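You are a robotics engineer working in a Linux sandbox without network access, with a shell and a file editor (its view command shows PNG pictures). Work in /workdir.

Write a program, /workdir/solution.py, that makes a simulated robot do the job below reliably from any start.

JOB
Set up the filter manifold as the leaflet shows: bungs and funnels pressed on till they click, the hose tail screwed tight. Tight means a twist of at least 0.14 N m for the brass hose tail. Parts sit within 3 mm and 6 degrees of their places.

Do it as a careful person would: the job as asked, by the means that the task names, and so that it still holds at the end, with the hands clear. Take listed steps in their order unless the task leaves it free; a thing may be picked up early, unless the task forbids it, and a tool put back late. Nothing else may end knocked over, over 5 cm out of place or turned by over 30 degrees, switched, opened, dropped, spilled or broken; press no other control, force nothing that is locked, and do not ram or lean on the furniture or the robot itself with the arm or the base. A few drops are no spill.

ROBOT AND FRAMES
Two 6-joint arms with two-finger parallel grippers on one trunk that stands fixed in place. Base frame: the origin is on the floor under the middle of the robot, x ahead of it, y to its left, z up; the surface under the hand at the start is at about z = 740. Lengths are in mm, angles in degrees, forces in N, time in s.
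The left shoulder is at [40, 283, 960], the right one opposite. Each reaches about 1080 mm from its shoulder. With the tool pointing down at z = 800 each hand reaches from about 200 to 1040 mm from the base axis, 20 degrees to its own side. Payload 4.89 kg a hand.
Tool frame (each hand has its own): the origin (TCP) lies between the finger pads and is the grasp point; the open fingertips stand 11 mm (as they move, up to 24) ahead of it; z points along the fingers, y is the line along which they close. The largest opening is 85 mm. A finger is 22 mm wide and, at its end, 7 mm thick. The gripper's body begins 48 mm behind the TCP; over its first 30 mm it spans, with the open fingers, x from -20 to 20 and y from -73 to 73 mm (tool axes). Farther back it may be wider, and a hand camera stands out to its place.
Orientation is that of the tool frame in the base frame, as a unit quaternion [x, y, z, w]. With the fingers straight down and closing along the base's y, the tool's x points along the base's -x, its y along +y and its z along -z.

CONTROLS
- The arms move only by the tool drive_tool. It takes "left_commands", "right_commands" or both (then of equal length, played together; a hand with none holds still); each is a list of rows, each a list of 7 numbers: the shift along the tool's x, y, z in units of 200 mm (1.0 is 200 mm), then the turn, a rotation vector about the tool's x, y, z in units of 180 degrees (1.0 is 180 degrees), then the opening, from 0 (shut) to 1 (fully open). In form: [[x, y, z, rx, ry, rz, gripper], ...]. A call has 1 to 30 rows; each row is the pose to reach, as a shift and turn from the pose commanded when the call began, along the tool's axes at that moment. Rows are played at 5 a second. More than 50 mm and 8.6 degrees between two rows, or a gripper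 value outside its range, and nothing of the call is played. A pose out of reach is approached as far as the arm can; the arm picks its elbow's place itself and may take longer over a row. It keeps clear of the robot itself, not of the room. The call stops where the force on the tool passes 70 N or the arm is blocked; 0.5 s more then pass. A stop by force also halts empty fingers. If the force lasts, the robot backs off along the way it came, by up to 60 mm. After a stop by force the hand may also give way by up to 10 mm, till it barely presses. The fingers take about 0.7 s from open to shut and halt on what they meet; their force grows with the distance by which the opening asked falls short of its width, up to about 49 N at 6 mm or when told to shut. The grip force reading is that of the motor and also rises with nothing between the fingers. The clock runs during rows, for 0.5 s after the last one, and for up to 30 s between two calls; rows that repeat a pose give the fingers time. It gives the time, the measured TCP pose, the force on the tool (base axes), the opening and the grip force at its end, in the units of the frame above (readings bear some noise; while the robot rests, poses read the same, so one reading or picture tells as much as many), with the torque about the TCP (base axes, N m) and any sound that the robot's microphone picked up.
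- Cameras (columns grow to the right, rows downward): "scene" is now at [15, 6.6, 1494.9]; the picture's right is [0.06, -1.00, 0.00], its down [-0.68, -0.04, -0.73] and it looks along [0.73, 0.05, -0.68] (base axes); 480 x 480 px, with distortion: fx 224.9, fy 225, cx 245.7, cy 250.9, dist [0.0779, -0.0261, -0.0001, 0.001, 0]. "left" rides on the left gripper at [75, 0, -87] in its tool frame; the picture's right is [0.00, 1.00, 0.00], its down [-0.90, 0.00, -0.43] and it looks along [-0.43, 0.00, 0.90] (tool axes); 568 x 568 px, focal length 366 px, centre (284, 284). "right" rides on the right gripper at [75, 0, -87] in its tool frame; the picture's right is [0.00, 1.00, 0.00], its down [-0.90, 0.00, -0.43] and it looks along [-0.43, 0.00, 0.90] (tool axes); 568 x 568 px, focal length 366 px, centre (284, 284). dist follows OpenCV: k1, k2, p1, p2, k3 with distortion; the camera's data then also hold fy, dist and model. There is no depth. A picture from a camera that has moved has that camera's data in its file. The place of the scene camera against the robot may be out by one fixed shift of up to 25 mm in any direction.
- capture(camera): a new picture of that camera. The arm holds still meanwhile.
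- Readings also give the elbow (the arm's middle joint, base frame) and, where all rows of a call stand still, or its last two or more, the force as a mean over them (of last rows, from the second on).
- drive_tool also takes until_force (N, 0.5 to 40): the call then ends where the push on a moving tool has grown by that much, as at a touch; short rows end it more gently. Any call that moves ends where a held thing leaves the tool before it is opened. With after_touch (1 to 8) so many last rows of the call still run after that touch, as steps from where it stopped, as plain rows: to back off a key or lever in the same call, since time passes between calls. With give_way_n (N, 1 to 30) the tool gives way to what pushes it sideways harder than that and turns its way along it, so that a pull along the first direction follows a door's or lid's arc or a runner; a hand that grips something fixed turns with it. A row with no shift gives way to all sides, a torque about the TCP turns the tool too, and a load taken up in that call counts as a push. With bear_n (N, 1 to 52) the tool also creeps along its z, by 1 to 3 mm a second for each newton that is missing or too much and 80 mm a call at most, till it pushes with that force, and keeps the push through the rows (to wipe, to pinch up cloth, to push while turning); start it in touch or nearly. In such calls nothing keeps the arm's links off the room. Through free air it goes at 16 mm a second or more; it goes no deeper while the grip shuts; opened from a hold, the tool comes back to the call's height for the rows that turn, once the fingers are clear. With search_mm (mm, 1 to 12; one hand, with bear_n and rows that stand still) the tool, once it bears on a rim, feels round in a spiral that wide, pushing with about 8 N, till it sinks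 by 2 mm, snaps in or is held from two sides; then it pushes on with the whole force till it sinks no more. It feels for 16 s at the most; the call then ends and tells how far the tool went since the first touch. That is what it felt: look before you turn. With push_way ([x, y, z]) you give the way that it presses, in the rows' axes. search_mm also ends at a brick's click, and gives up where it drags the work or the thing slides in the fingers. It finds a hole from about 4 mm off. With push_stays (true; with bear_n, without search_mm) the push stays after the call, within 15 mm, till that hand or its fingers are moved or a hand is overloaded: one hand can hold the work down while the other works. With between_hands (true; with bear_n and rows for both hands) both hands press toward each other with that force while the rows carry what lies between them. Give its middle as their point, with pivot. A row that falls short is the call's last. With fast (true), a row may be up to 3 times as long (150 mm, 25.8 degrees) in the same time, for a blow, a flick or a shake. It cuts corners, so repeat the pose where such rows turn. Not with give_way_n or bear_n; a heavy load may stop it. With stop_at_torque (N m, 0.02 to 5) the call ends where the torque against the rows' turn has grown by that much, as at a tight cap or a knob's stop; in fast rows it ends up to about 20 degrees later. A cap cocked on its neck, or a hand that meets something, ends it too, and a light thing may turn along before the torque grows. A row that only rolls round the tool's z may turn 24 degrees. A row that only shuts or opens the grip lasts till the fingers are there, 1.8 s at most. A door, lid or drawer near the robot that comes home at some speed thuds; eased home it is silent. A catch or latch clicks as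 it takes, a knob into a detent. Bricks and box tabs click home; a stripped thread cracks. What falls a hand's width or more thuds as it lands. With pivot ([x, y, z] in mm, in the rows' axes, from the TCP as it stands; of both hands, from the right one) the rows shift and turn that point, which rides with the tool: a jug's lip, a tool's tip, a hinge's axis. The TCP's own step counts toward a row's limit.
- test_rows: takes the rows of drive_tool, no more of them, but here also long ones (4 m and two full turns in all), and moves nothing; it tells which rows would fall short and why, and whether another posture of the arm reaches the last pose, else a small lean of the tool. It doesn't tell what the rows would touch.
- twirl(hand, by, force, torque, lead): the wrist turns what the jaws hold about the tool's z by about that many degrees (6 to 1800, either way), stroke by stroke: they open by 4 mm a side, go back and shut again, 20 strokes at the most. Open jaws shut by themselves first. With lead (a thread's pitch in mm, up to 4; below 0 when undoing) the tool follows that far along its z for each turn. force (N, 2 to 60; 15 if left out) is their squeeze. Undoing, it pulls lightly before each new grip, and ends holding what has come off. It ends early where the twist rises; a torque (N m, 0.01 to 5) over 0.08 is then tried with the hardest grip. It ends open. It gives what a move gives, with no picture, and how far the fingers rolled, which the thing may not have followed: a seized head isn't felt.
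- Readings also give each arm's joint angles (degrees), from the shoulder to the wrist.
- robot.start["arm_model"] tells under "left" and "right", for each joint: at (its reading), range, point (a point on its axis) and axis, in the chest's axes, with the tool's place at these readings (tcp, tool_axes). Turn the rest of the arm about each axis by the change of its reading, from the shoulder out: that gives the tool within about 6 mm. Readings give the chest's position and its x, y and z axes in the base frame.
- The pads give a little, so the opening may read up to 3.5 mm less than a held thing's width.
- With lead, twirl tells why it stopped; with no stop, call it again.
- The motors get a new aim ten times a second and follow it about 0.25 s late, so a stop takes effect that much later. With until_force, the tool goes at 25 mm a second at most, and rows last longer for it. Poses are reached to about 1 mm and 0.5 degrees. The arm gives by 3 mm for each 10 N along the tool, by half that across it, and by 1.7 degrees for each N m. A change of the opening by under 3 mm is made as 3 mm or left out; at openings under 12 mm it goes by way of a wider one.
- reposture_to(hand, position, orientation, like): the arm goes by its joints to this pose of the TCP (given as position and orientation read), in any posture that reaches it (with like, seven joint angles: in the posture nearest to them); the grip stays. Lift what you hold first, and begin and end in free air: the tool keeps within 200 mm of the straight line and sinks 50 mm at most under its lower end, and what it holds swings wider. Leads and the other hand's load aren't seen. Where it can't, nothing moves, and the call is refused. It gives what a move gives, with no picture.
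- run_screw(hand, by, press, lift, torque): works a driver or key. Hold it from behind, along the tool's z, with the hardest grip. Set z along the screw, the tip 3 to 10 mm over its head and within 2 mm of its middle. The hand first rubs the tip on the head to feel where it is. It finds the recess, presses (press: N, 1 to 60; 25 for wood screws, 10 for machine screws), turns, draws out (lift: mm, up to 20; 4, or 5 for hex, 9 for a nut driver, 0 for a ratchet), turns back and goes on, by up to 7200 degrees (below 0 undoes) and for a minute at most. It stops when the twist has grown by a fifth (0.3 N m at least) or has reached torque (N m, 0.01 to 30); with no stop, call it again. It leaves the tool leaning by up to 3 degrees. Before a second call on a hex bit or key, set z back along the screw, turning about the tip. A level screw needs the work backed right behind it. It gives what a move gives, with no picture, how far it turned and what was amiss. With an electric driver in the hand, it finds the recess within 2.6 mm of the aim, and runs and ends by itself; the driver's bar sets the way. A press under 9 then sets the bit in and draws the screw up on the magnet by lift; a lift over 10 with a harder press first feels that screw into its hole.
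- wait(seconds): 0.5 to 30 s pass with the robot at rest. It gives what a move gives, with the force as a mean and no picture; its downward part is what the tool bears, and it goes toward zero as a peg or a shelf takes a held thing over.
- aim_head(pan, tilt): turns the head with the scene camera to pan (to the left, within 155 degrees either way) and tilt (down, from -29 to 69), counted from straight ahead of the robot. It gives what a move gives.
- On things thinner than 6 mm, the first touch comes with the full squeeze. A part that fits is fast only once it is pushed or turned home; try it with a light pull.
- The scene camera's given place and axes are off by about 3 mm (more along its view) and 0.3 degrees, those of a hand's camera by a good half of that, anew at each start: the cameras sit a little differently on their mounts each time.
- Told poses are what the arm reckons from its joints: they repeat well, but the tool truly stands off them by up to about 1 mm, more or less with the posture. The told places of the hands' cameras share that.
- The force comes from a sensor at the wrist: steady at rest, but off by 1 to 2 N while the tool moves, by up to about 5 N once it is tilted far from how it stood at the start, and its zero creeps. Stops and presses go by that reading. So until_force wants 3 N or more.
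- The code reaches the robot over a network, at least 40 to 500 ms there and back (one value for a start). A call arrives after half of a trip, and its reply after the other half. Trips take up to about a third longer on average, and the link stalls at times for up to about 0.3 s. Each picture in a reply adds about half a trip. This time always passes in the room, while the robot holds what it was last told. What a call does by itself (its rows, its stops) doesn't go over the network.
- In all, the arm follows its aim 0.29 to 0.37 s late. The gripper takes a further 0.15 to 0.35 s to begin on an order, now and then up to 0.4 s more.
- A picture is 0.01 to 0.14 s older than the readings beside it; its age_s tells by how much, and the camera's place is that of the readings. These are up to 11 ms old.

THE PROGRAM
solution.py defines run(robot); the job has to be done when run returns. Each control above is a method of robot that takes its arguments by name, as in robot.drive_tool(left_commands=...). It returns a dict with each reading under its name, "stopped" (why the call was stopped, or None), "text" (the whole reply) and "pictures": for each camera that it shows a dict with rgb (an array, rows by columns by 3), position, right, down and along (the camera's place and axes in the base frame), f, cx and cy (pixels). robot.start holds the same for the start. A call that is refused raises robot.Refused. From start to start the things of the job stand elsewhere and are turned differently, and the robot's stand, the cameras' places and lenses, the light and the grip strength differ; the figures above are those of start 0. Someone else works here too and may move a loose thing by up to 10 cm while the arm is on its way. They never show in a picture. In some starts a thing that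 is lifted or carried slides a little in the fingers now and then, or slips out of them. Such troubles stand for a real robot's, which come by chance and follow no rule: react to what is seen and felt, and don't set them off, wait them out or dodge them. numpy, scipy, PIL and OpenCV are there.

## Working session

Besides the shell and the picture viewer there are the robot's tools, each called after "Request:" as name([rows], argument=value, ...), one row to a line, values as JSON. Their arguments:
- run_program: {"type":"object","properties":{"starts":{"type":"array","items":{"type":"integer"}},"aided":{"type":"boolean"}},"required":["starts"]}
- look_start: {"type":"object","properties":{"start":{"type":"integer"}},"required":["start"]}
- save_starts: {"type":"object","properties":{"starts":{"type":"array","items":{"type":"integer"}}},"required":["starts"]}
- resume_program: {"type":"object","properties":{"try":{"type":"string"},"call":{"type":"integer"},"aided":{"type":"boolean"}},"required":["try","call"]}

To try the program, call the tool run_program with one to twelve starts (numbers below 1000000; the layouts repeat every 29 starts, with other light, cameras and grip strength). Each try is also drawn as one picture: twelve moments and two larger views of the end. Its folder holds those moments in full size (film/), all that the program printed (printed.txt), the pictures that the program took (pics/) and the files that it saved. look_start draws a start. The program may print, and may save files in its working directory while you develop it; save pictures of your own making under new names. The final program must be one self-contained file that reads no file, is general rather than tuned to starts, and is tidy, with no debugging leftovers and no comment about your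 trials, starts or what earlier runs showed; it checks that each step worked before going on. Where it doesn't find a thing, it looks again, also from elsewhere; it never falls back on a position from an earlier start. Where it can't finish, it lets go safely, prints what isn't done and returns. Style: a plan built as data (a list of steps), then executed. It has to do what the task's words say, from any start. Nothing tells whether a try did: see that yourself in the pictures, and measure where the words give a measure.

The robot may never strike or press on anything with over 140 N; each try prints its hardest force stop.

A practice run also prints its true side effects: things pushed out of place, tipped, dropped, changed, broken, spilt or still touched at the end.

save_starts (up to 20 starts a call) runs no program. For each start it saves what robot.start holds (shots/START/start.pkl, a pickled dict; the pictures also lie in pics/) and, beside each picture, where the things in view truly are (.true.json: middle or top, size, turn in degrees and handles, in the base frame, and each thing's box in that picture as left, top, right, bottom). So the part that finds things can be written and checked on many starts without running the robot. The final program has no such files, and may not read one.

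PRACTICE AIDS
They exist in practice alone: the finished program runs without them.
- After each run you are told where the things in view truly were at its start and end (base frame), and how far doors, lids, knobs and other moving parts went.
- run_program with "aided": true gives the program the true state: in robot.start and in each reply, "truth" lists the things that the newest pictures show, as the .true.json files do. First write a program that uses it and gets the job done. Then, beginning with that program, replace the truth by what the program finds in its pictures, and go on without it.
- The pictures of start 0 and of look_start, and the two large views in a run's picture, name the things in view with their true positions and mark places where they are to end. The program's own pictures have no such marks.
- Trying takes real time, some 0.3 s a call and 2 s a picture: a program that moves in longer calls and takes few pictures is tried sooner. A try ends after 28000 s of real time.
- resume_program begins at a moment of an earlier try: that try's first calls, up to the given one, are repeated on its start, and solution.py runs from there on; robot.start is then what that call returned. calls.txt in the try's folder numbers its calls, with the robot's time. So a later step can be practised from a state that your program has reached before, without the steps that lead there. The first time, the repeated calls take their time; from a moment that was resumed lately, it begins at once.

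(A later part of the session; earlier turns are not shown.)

View /workdir/tmp/m.png

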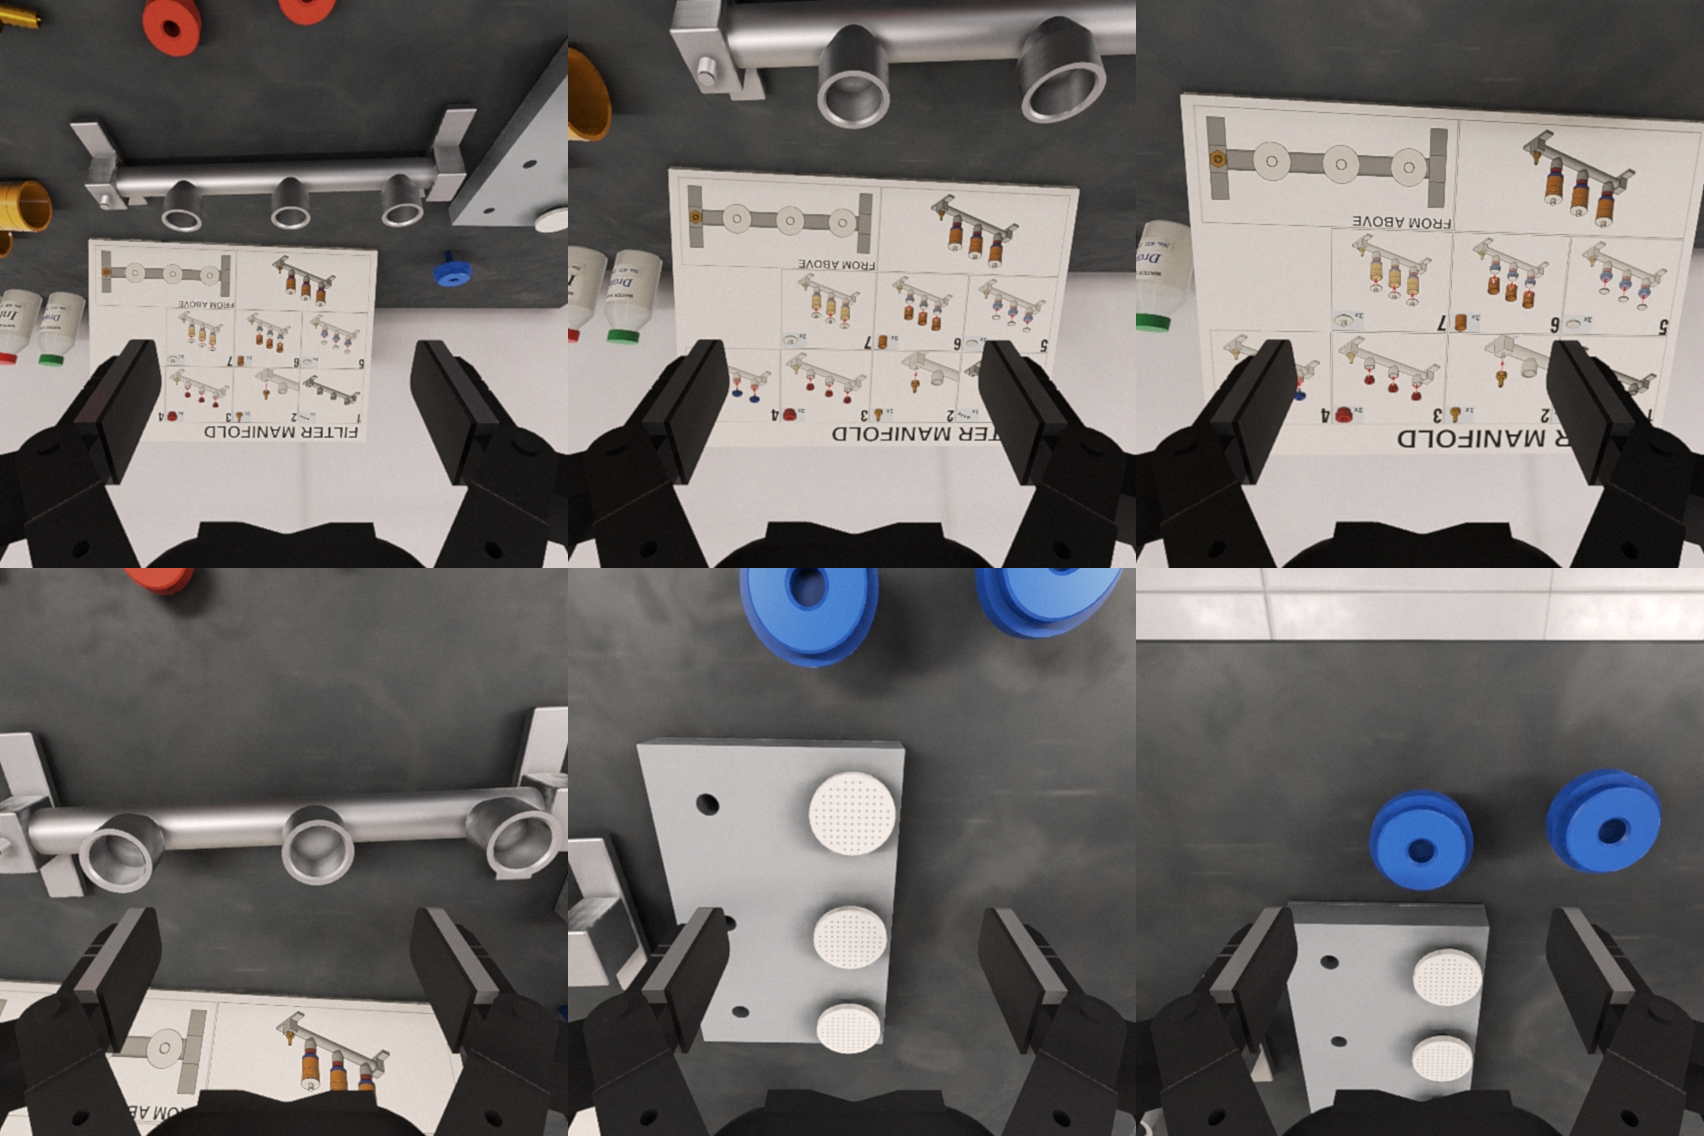

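View /workdir/tmp/m2.png

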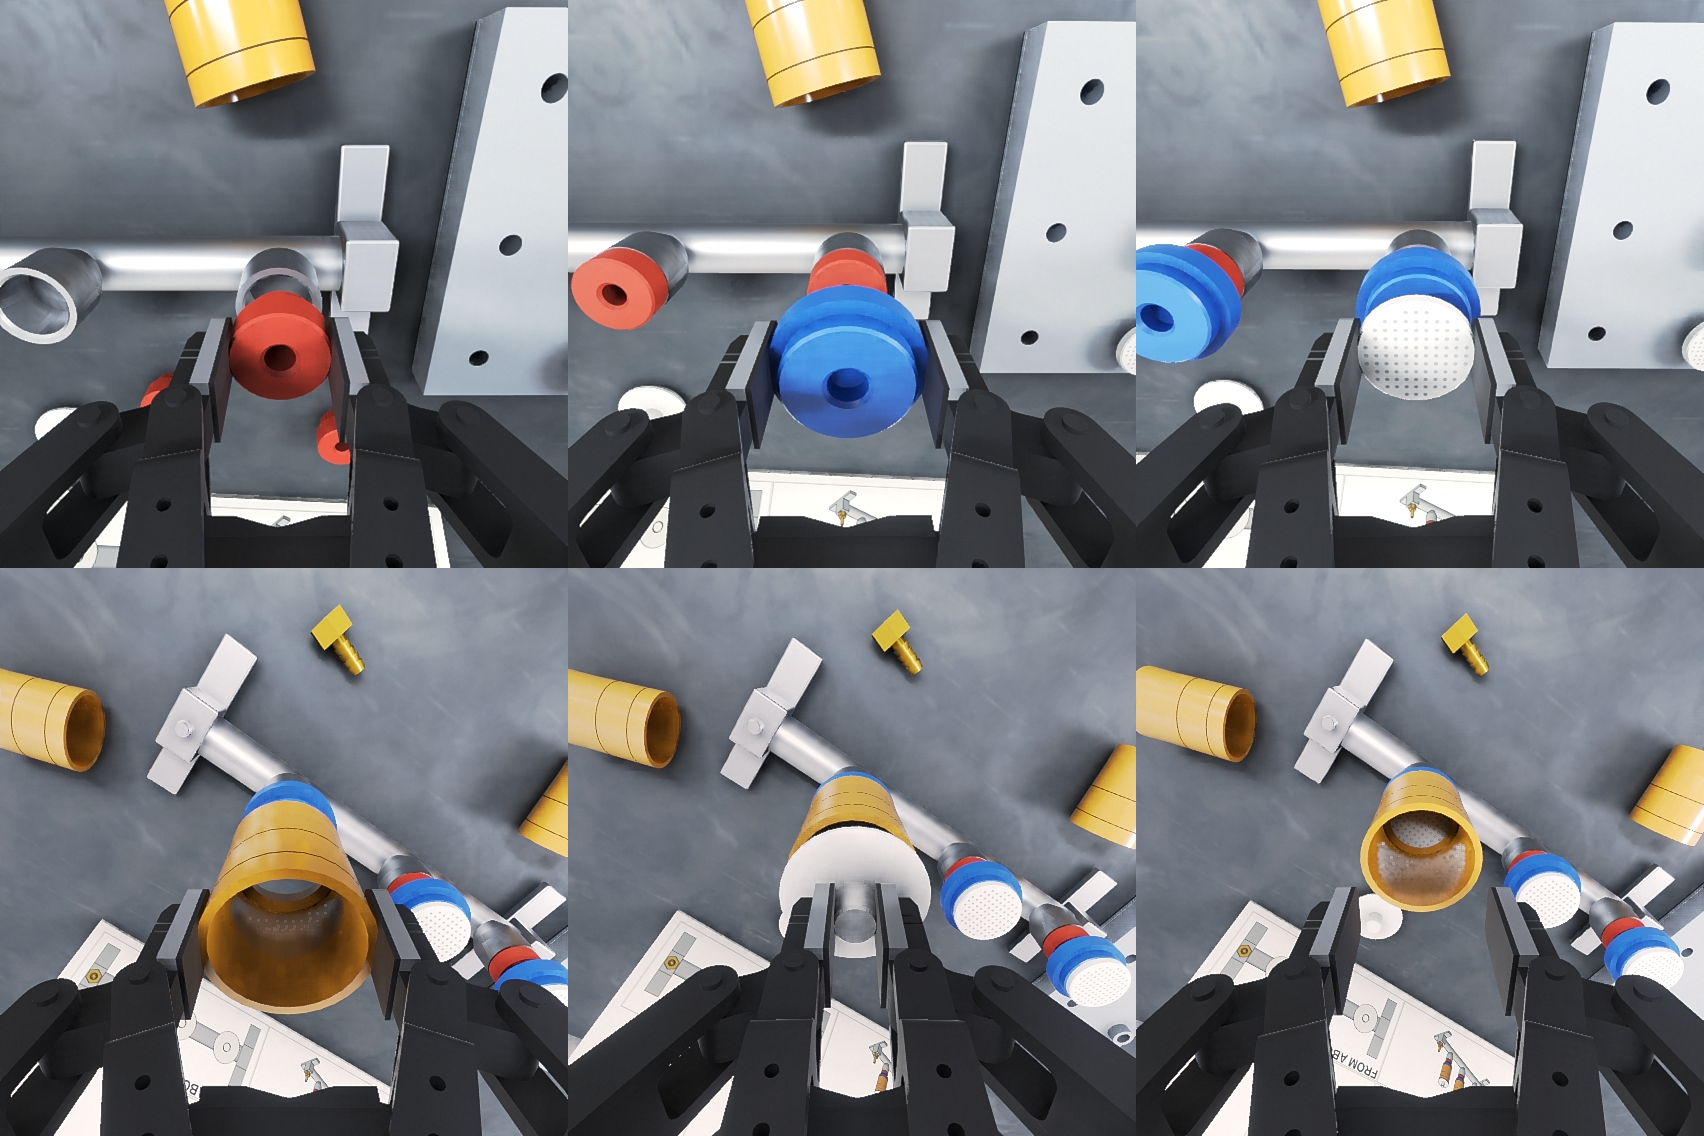

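```bash
cd /workdir; python - <<'E'
import pickle,numpy as np,cv2
from scipy.spatial.transform import Rotation as Rot
ims=[]
for s in range(29):
    d=pickle.load(open(f'shots/{s}/start.pkl','rb'))
    o=[]
    for h in('left','right'):
        p=d['pictures'][h];R=Rot.from_quat(d[h+'_orientation']).as_matrix()
        o.append((p['f'],p['cx'],p['cy'],p['rgb'].shape[0],'dist' in p,(R.T@(p['position']-d[h+'_position'])).round(0).tolist(),(R.T@p['along']).round(2).tolist()))
    if s<8 or any(x[4] for x in o): print(s,o)
    im=d['pictures']['scene']['rgb'][:,:,::-1]
    p=d['pictures']['scene'];v=np.array([800,100,740])-p['position'];cx=int(p['f']*(v@p['right'])/(v@p['along'])+p['cx']);cy=int(p['f']*(v@p['down'])/(v@p['along'])+p['cy'])
    ims.append(cv2.resize(cv2.getRectSubPix(np.ascontiguousarray(im),(380,180),(cx,cy)),(380,180)))
ims.append(ims[0]*0)
cv2.imwrite('tmp/m.png',np.vstack([np.hstack(ims[i*5:i*5+5]) for i in range(6)]))
E
cat dev/e8.py | head -60
```

```text
0 [(366.5, 284.0, 284.0, 568, False, [76.0, -0.0, -88.0], [-0.43, 0.0, 0.9]), (366.5, 284.0, 284.0, 568, False, [75.0, -0.0, -87.0], [-0.43, 0.0, 0.9])]
1 [(366.5, 284.0, 284.0, 568, False, [76.0, 1.0, -88.0], [-0.43, -0.0, 0.9]), (366.5, 284.0, 284.0, 568, False, [75.0, 0.0, -86.0], [-0.43, -0.0, 0.9])]
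2 [(366.5, 284.0, 284.0, 568, False, [76.0, 1.0, -88.0], [-0.43, 0.0, 0.9]), (366.5, 284.0, 284.0, 568, False, [75.0, 0.0, -86.0], [-0.43, 0.0, 0.9])]
3 [(366.5, 284.0, 284.0, 568, False, [76.0, 0.0, -88.0], [-0.43, 0.0, 0.9]), (366.5, 284.0, 284.0, 568, False, [75.0, 0.0, -87.0], [-0.43, 0.0, 0.9])]
4 [(366.5, 284.0, 284.0, 568, False, [76.0, -1.0, -87.0], [-0.43, -0.0, 0.9]), (366.5, 284.0, 284.0, 568, False, [75.0, 0.0, -86.0], [-0.43, -0.0, 0.9])]
5 [(366.5, 284.0, 284.0, 568, False, [74.0, -0.0, -88.0], [-0.43, -0.0, 0.9]), (366.5, 284.0, 284.0, 568, False, [75.0, 0.0, -87.0], [-0.43, -0.0, 0.9])]
6 [(366.5, 284.0, 284.0, 568, False, [75.0, -1.0, -88.0], [-0.43, 0.0, 0.9]), (366.5, 284.0, 284.0, 568, False, [75.0, 0.0, -86.0], [-0.43, -0.0, 0.9])]
7 [(366.5, 284.0, 284.0, 568, False, [75.0, -1.0, -87.0], [-0.43, -0.0, 0.9]), (366.5, 284.0, 284.0, 568, False, [75.0, 0.0, -86.0], [-0.43, 0.0, 0.9])]
def run(robot):
    x=X(robot); h='right'
    f=[590,-70]
    x.go(h,[f[0],f[1],800],DOWN,g=40); x.snap(h,'t_stand')
    x.fine(h,[f[0],f[1],766]); x.go(h,g=0); x.snap(h,'t_held2'); x.go(h,[f[0],f[1],850])
    c=[700,-45]
    x.go(h,[*c,850],DOWN); x.fine(h,[*c,835]); x.snap(h,'t_above')
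    x.go(h,[*c,805],until_force=3); x.truth(h,'tail'); x.bear(h,6); x.snap(h,'t_on'); x.truth(h,'tail')
    for i in range(2):
        x.last=robot.twirl(hand=h,by=180,lead=1.25,force=20,torque=0.2); x.tell(h,'twirl'); x.truth(h,'tail')
    for i in range(4):
        x.last=robot.twirl(hand=h,by=720,lead=1.25,force=20,torque=0.2); x.tell(h,'twirl'); x.truth(h,'tail')
    print(x.last['text'])
    x.snap(h,'t_end')
```

View /workdir/tmp/m.png

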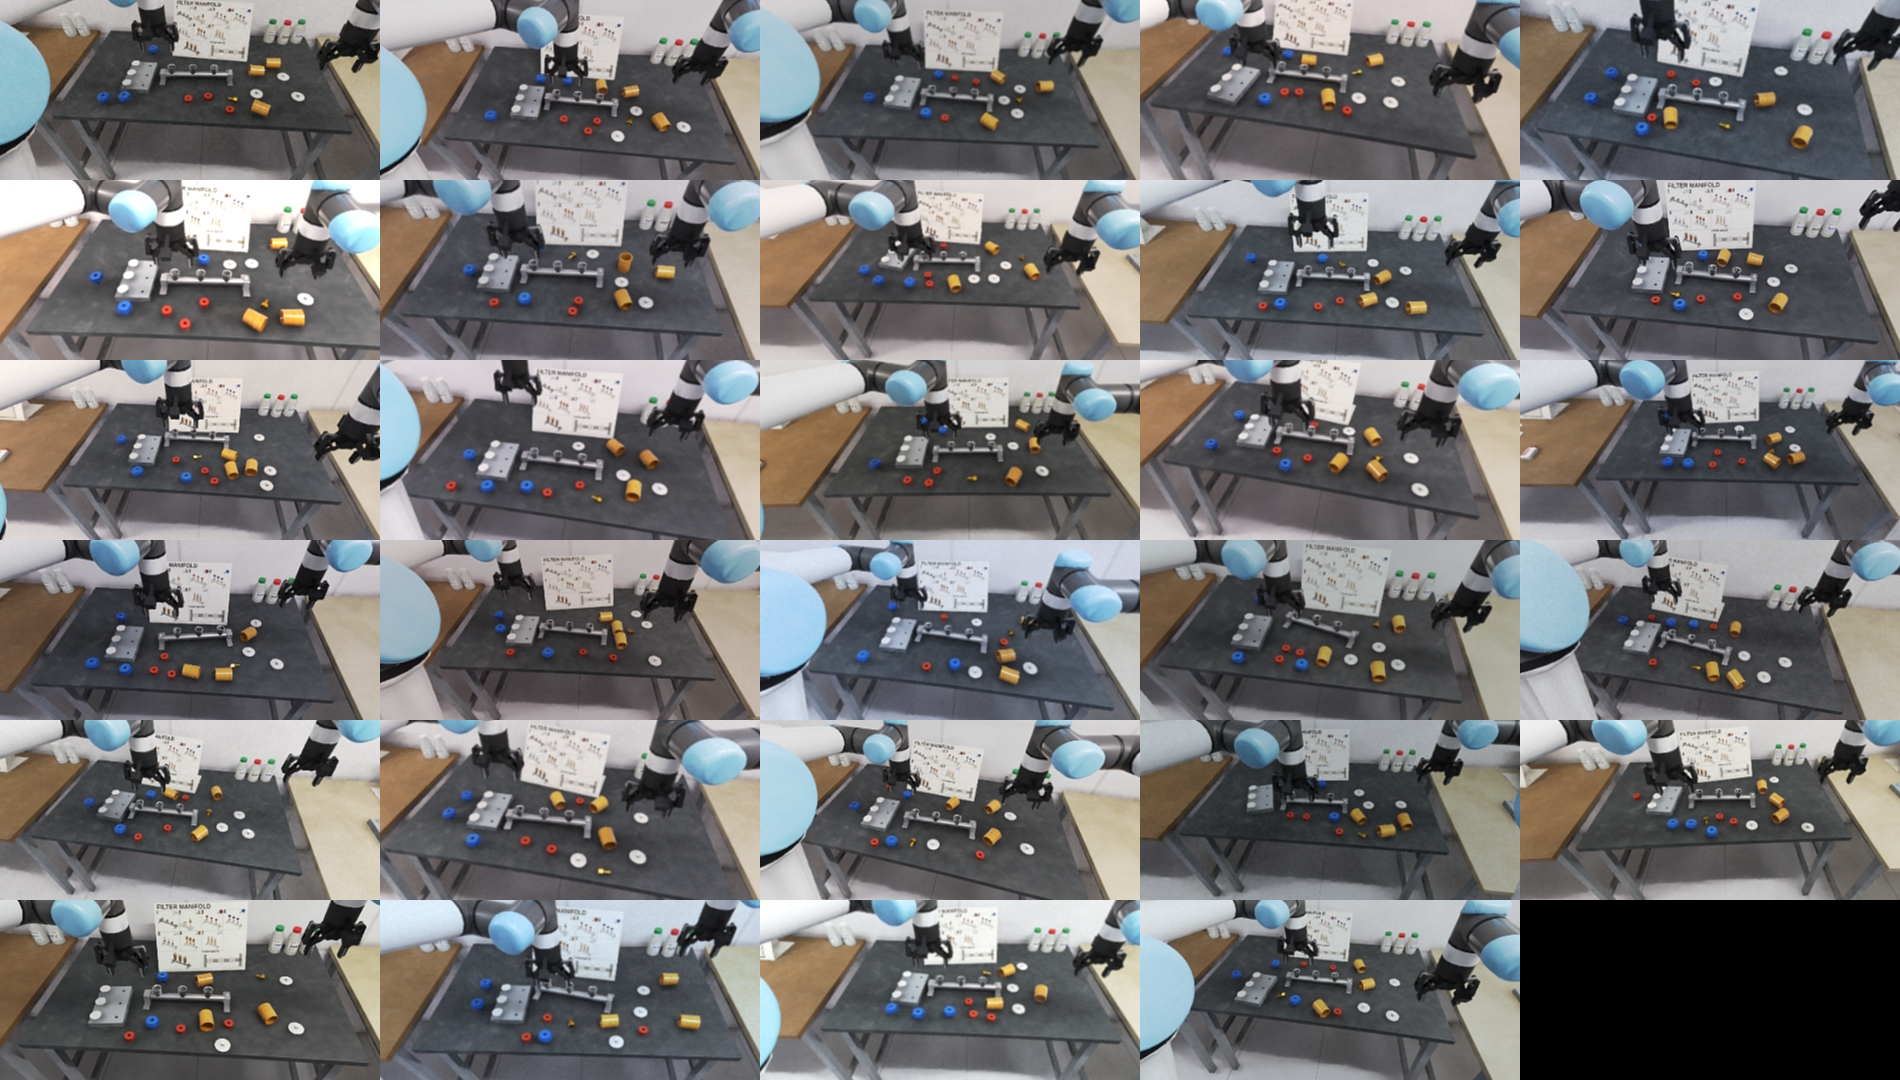

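```bash
mkdir -p /workdir/src; cd /workdir; cat > src/a_geometry.py <<'E'
"""Sets up the filter manifold: hose tail, bungs, bases, support discs, funnels and lids.

Lengths are in mm, angles in degrees, forces in N. A tool pose is the 6-vector
(x, y, z, yaw, lean, tilt); all three angles are zero with the fingers straight down.
"""
from dataclasses import dataclass, field

import cv2
import numpy as np
from scipy.optimize import least_squares
from scipy.spatial.transform import Rotation

TABLE = 740.0
UP = np.array([0.0, 0.0, 1.0])


class Trouble(Exception):
    """A step did not work out and may be tried again."""


class Dropped(Trouble):
    """The carried part is no longer between the fingers."""


# ---------------------------------------------------------------- geometry

def unit(v):
    return v / np.maximum(np.linalg.norm(v, axis=-1, keepdims=True), 1e-9)


def wrap(angle):
    return (angle + 180.0) % 360.0 - 180.0


def heading(angle):
    angle = np.radians(angle)
    return np.stack([np.cos(angle), np.sin(angle), np.zeros_like(angle)], -1)


def bearing(v):
    return np.degrees(np.arctan2(v[..., 1], v[..., 0]))


def angle_between(a, b):
    return np.degrees(np.arccos(np.clip(np.sum(a * b, -1), -1, 1)))


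def turn(rotation_vector):
    return Rotation.from_rotvec(rotation_vector, degrees=True).as_matrix()


def cross_axes(axis):
    """Two unit vectors square to an axis; the first one is level."""
    first = np.cross(UP, axis) if abs(axis[2]) < 0.999 else np.cross(axis, [1.0, 0.0, 0.0])
    first = unit(first)
    return first, np.cross(axis, first)


def tool_axes(pose):
    """Rotation matrices (columns: the tool's x, y, z) of one pose or many."""
    yaw, lean, tilt = np.moveaxis(np.radians(np.asarray(pose)[..., 3:]), -1, 0)[..., None]
    ahead = heading(np.degrees(yaw[..., 0]))
    level = np.cross(UP, ahead)
    y = level * np.cos(lean) + UP * np.sin(lean)
    top = np.cross(ahead, y)
    z = ahead * np.sin(tilt) - top * np.cos(tilt)
    return np.stack([np.cross(y, z), y, z], -1)


def pose_of(position, axes):
    y, z = axes[..., 1], axes[..., 2]
    yaw = wrap(bearing(y) - 90.0)
    ahead = heading(yaw)
    tilt = np.arctan2(np.sum(z * ahead, -1), -np.sum(z * np.cross(ahead, y), -1))
    angles = np.stack([yaw, np.degrees(np.arcsin(np.clip(y[..., 2], -1, 1))), np.degrees(tilt)], -1)
    return np.concatenate([np.broadcast_to(position, angles.shape), angles], -1)


def shifted(pose, by):
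    by = np.asarray(by, float)
    return pose + np.concatenate([by, np.zeros_like(by)], -1)


def backed(pose, distance):
    """The pose drawn back along its own fingers."""
    return shifted(pose, -distance * tool_axes(pose)[..., 2])


# ---------------------------------------------------------------- the arms

SIDE = {"left": 1.0, "right": -1.0}
UPPER_ARM, FOREARM, WRIST_OFFSET, WRIST_LINK, HAND_LENGTH = 425.0, 392.0, 133.5, 100.0, 242.0
CAMERA_PLACE = np.array([75.0, 0.0, -87.0])
OPEN = 85.0


def shoulder(hand):
    return np.array([60.0, 420.0 * SIDE[hand], 960.0])


def posture(hand, poses):
    """Inverse kinematics with the elbow up, for many poses at once."""
    axes = tool_axes(poses)
    x, z = axes[..., 0], axes[..., 2]
    wrist = poses[..., :3] - HAND_LENGTH * z
    out = wrist - shoulder(hand)
    radius = np.maximum(np.hypot(out[..., 0], out[..., 1]), WRIST_OFFSET + 1)
    swing = bearing(out) + SIDE[hand] * np.degrees(np.arcsin(WRIST_OFFSET / radius))
    ahead = heading(swing)
    across = np.cross(UP, ahead)
    link = unit(np.cross(z, across))
    knuckle = wrist - WRIST_LINK * link
    run = np.sum((knuckle - shoulder(hand)) * ahead, -1)
    rise = knuckle[..., 2] - shoulder(hand)[2]
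    span = np.hypot(run, rise)
    lift = np.arctan2(rise, run) + np.arccos(
        np.clip((span ** 2 + UPPER_ARM ** 2 - FOREARM ** 2) / (2 * span * UPPER_ARM), -1, 1))
    elbow = shoulder(hand) + UPPER_ARM * (ahead * np.cos(lift)[..., None] + UP * np.sin(lift)[..., None])
    roll = np.degrees(np.arctan2(np.sum(np.cross(x, -link) * z, -1), np.sum(-link * x, -1)))
    spare = np.minimum.reduce([UPPER_ARM + FOREARM - 3.0 - span, run - 230.0, 3.0 * (171.0 - np.abs(roll)),
                               200.0 * (0.85 - np.abs(np.sum(z * across, -1)))])
    return dict(spare=spare, swing=swing, roll=roll, wrist=wrist, knuckle=knuckle, elbow=elbow,
                outward=SIDE[hand] * across, axes=axes)


def fingertip(opening):
    """How far the fingertips stand ahead of the TCP."""
    return np.interp(opening, [16, 29, 41, 52, 65, 75, 85], [24.2, 23.4, 22.1, 20.3, 17.4, 14.5, 11.0])


def hand_balls(opening):
    """The gripper as balls (x, y, z, radius) in the tool frame."""
    tip, half = fingertip(opening), opening / 2
    knee = np.array([np.interp(opening, [0, 85], [54, 66]), np.interp(opening, [0, 85], [-62, -86])])
    heel = np.array([half + 21.0, tip - 50.0])
    balls = [(81, 0, -98, 21), (58, 0, -112, 9), (-42, 0, -101, 26), (0, 0, -78, 30), (0, 0, -120, 40),
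             (0, 0, -160, 40), (0, 0, -205, 40), (0, 0, -265, 46)]
    for s in (-1, 1):
        balls += [(x, s * (half + 3.7), tip - 3.5, 3.9) for x in (-7.5, 0, 7.5)]
        balls += [(x, s * (half + 7.0), tip - back, 7.0) for x in (-4.5, 4.5) for back in (13, 23, 33)]
        for share in (0.0, 0.5, 1.0):
            y, z = heel + share * (knee - heel)
            balls += [(x, s * y, z, 11.5) for x in (-8, 8)]
        balls.append((0, s * 30.0, -80, 20))
    return np.array(balls, float)


def hand_boxes(opening):
    """The gripper as the hand camera sees it: boxes (low corner, high corner) in the tool frame."""
    tip, half = fingertip(opening), opening / 2
    boxes = [((-22, -48, -95), (22, 48, -45))]
    for s in (-1, 1):
        for x, near, far, back, front in ((12, -0.7, 9, 39, -1), (10, 5, 15, 39, 5), (15, 2, 31, 62, 33),
                                          (21, -12, 60, 100, 47)):
            ys = sorted((s * (half + near), s * (half + far)))
            boxes.append(((-x, ys[0], tip - back), (x, ys[1], tip - front)))
    return np.array(boxes, float)
E
python - <<'E'
import sys,pickle,numpy as np
sys.path.insert(0,'src')
from a_geometry import *
for s in (0,1,5,12):
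    d=pickle.load(open(f'shots/{s}/start.pkl','rb'))
    for h in('left','right'):
        R=Rotation.from_quat(d[h+'_orientation']).as_matrix()
        p=pose_of(np.array(d[h+'_position']),R); q=posture(h,p)
        print(h,p.round(1),np.abs(tool_axes(p)-R).max().round(5),q['swing'].round(1),q['roll'].round(1),q['elbow'].round(0),d[h+'_elbow'],d[h+'_joint angles'],q['spare'].round())
import glob
for f in glob.glob('runs/00[69]*/*.pkl')[:14]:
    d=pickle.load(open(f,'rb'))['read']
    for h in('right',):
        R=Rotation.from_quat(d[h+'_orientation']).as_matrix()
        p=pose_of(np.array(d[h+'_position']),R); q=posture(h,p)
        print(h,p.round(0),np.abs(tool_axes(p)-R).max().round(5),q['swing'].round(1),q['roll'].round(1),q['elbow'].round(0),d[h+'_elbow'],d[h+'_joint angles'],q['spare'].round())
E
```

```text
left [ 6.4470e+02  1.9790e+02  1.0729e+03 -1.0000e-01  0.0000e+00  0.0000e+00] 0.0 -8.5 8.4 [ 181.  402. 1367.] [180.0, 395.0, 1367.1] [8.4, 16.7, 0.0, 80.9, 97.6, 90.0, 8.4] 170.0
right [ 5.9270e+02 -3.7600e+02  1.0578e+03  0.0000e+00 -2.0000e-01  0.0000e+00] 0.0 -9.6 9.6 [  94. -426. 1384.] [95.2, -419.1, 1384.0] [-9.7, 4.7, 0.0, 97.7, 102.4, 90.1, -9.8] 169.0
left [ 552.9   91.5 1020.3    0.     0.     0. ] 0.0 -20.7 20.7 [ 155.  384. 1373.] [152.1, 378.1, 1373.0] [20.6, 13.7, 0.0, 92.7, 106.4, 90.0, 20.6] 170.0
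right [ 6.004e+02 -3.392e+02  1.010e+03  1.000e-01 -0.000e+00  1.000e-01] 0.0 -5.6 5.8 [ 119. -426. 1381.] [119.0, -419.3, 1380.9] [-5.7, 8.0, 0.0, 101.2, 109.3, 90.0, -5.8] 170.0
left [ 5.4940e+02  1.1140e+02  1.0329e+03 -1.0000e-01  0.0000e+00  0.0000e+00] 0.0 -18.9 18.8 [ 140.  393. 1377.] [138.0, 385.9, 1376.8] [18.8, 11.5, 0.0, 93.6, 105.0, 90.0, 18.8] 170.0
right [ 5.4450e+02 -2.5150e+02  1.0072e+03  0.0000e+00 -1.0000e-01  0.0000e+00] 0.0 4.1 -4.1 [  87. -418. 1384.] [87.0, -411.1, 1384.2] [4.1, 3.7, 0.0, 106.4, 110.1, 90.1, 4.1] 165.0
left [ 5.5030e+02  1.0780e+02  1.0684e+03 -0.0000e+00 -1.0000e-01  1.0000e-01] 0.0 -19.2 19.2 [ 135.  394. 1378.] [131.9, 387.9, 1378.0] [19.1, 10.7, 0.0, 89.2, 100.0, 90.0, 19.2] 170.0
right [ 574.1 -298.8 1012.4    0.     0.     0. ] 0.0 -1.4 1.4 [ 101. -421. 1383.] [100.0, -413.9, 1383.1] [-1.4, 5.5, 0.0, 103.7, 109.2, 90.0, -1.4] 170.0
right [ 602. -350. 1001.    0.   -0.    0.] 0.0 -6.7 7.1 [ 121. -427. 1380.] [121.9, -420.2, 1379.9] [-6.7, 8.4, 0.0, 102.3, 110.9, 90.3, -7.2] 169.0
right [ 620.  -60. 1000.  109.   -0.    0.] 0.0 21.1 87.9 [ 222. -357. 1348.] [220.0, -350.9, 1348.0] [21.0, 24.2, 0.0, 81.6, 105.9, 89.8, -88.0] 169.0
right [ 620.  -60. 1000.  109.   -0.    0.] 0.0 21.1 87.9 [ 223. -357. 1348.] [220.0, -350.9, 1348.0] [21.0, 24.2, 0.0, 81.6, 105.9, 89.8, -88.0] 169.0
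right [ 703. -206.  845.    0.    0.  -25.] 0.0 6.0 -5.1 [ 368. -388. 1251.] [367.1, -381.1, 1251.1] [5.9, 46.7, 0.0, 65.0, 86.6, 87.1, 5.0] 125.0
right [ 620.  -60. 1000.  109.    0.   -0.] 0.0 21.2 87.6 [ 224. -356. 1347.] [221.1, -349.7, 1347.0] [21.2, 24.4, 0.0, 81.0, 105.2, 90.1, -87.6] 170.0
right [ 620.  -61. 1000.   19.   -0.    0.] 0.0 21.1 -2.4 [ 222. -357. 1348.] [220.0, -350.9, 1348.1] [21.1, 24.2, 0.0, 81.5, 105.7, 90.0, 2.2] 170.0
right [732. -90. 899.  77.   0.   0.] 0.0 15.9 61.5 [ 323. -345. 1286.] [321.0, -338.9, 1286.1] [15.9, 40.0, 0.0, 71.6, 111.5, 90.0, -61.4] 151.0
right [ 620.  -60. 1000.  109.    0.   -0.] 0.0 21.2 87.6 [ 223. -356. 1347.] [221.1, -349.7, 1347.0] [21.2, 24.4, 0.0, 81.0, 105.2, 90.1, -87.6] 170.0
right [ 601. -350. 1001.    0.   -0.    0.] 0.0 -6.7 7.1 [ 121. -427. 1381.] [121.9, -420.2, 1379.9] [-6.7, 8.4, 0.0, 102.3, 110.9, 90.3, -7.2] 169.0
right [ 816. -135.  836.    0.   -0.  -25.] 0.0 9.9 -8.9 [ 471. -348. 1042.] [470.0, -342.1, 1041.1] [9.8, 79.0, 0.0, 2.8, 56.8, 85.9, 8.8] -3.0
right [ 672. -205.  774.   63.    0.    0.] 0.0 7.4 55.4 [ 318. -386. 1296.] [316.9, -380.1, 1296.1] [7.4, 37.7, 0.0, 98.0, 135.8, 89.8, -55.4] 169.0
right [ 620.  -60. 1000.  -71.    0.   -0.] 0.0 21.1 -92.0 [ 222. -357. 1348.] [220.1, -350.9, 1347.9] [21.1, 24.1, 0.0, 81.6, 105.8, 89.9, 92.0] 170.0
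right [ 620.  -60. 1000.  -71.   -0.    0.] 0.0 21.2 -92.0 [ 224. -356. 1347.] [221.1, -350.0, 1347.1] [21.2, 24.4, 0.0, 81.2, 105.5, 90.2, 92.0] 169.0
right [ 601. -350. 1001.    0.   -0.    0.] 0.0 -6.7 7.1 [ 121. -427. 1380.] [121.9, -420.2, 1379.9] [-6.7, 8.4, 0.0, 102.3, 110.9, 90.3, -7.2] 169.0
```

```bash
cd /workdir; cat > dev/collect.py <<'E'
import pickle
def line(hand,a,b,step=45.0,astep=7.5):
    sa,sb=posture(hand,a)['swing'],posture(hand,b)['swing']
    a=a.copy();b=b.copy();a[3]=sa+wrap(a[3]-sa);b[3]=sb+wrap(b[3]-sb)
    n=int(max(1,np.ceil(np.linalg.norm((b-a)[:3])/step),np.ceil(np.linalg.norm((b-a)[3:])/astep)))
    return a+(b-a)*np.linspace(0,1,n+1)[1:,None]
def run(robot):
    last={'r':robot.start}
    def cur(h): return pose_of(np.array(last['r'][h+'_position']),Rotation.from_quat(last['r'][h+'_orientation']).as_matrix())
    def go(h,b):
        P=line(h,cur(h),np.array(b,float))
        while len(P):
            a=cur(h);R=tool_axes(a);Q,P=P[:30],P[30:]
            rows=np.c_[(Q[:,:3]-a[:3])@R/200,Rotation.from_matrix(R.T@tool_axes(Q)).as_rotvec(degrees=True)/180,np.ones(len(Q))]
            last['r']=robot.drive_tool(**{h+'_commands':rows.tolist()})
            if last['r']['stopped']: print('STOP',last['r']['stopped'])
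        e=cur(h)-b;e[3]=wrap(e[3]);print(h,np.round(b),e.round(1))
    G=np.array(np.meshgrid(np.arange(-180,180,15.),np.arange(-30,31,10.),np.arange(-30,46,7.5))).reshape(3,-1).T
    def view(h,t,dist,yaw):
        P=np.c_[np.zeros((len(G),3)),G];R=tool_axes(P);g=np.radians(14)
        v=R@np.array([-np.sin(g),0,np.cos(g)])
        P[:,:3]=np.array(t)-dist*v-R@CAMERA_PLACE
        c=angle_between(v,-UP)+.6*np.abs(wrap(G[:,0]-yaw))+.3*np.abs(G[:,1])+1e3*(posture(h,P)['spare']<8)
        return P[np.argmin(c)]
    out=[];T=robot.start.get('truth');T=T['things'] if isinstance(T,dict) else T
    m=[t for t in T if 'manifold' in t['name']][0]['centre']
    def snap(h,tag):
        r=robot.capture(camera=h);t=r.get('truth');t=t['things'] if isinstance(t,dict) else t
        out.append(dict(tag=tag,hand=h,pic=r['pictures'][h],truth=t,read={k:v for k,v in r.items() if k not in('pictures','text','truth')}))
    park=lambda h:np.array([380,640*SIDE[h],1080,0,0,0.])
    go('right',park('right'))
    for h,ys in(('left',(260,540)),('right',(-20,-300))):
        for x,y in((600,ys[1]),(920,ys[1]),(920,ys[0]),(600,ys[0])):
            go(h,view(h,(x,y,TABLE),430,0));snap(h,'survey')
        for yaw in(-80,0,80):
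            go(h,view(h,(m[0],m[1],800),290,yaw));snap(h,'calib')
        go(h,park(h))
    pickle.dump(out,open('views.pkl','wb'))
E
cat src/a_geometry.py dev/collect.py > solution.py
```

```text
(no output)
```

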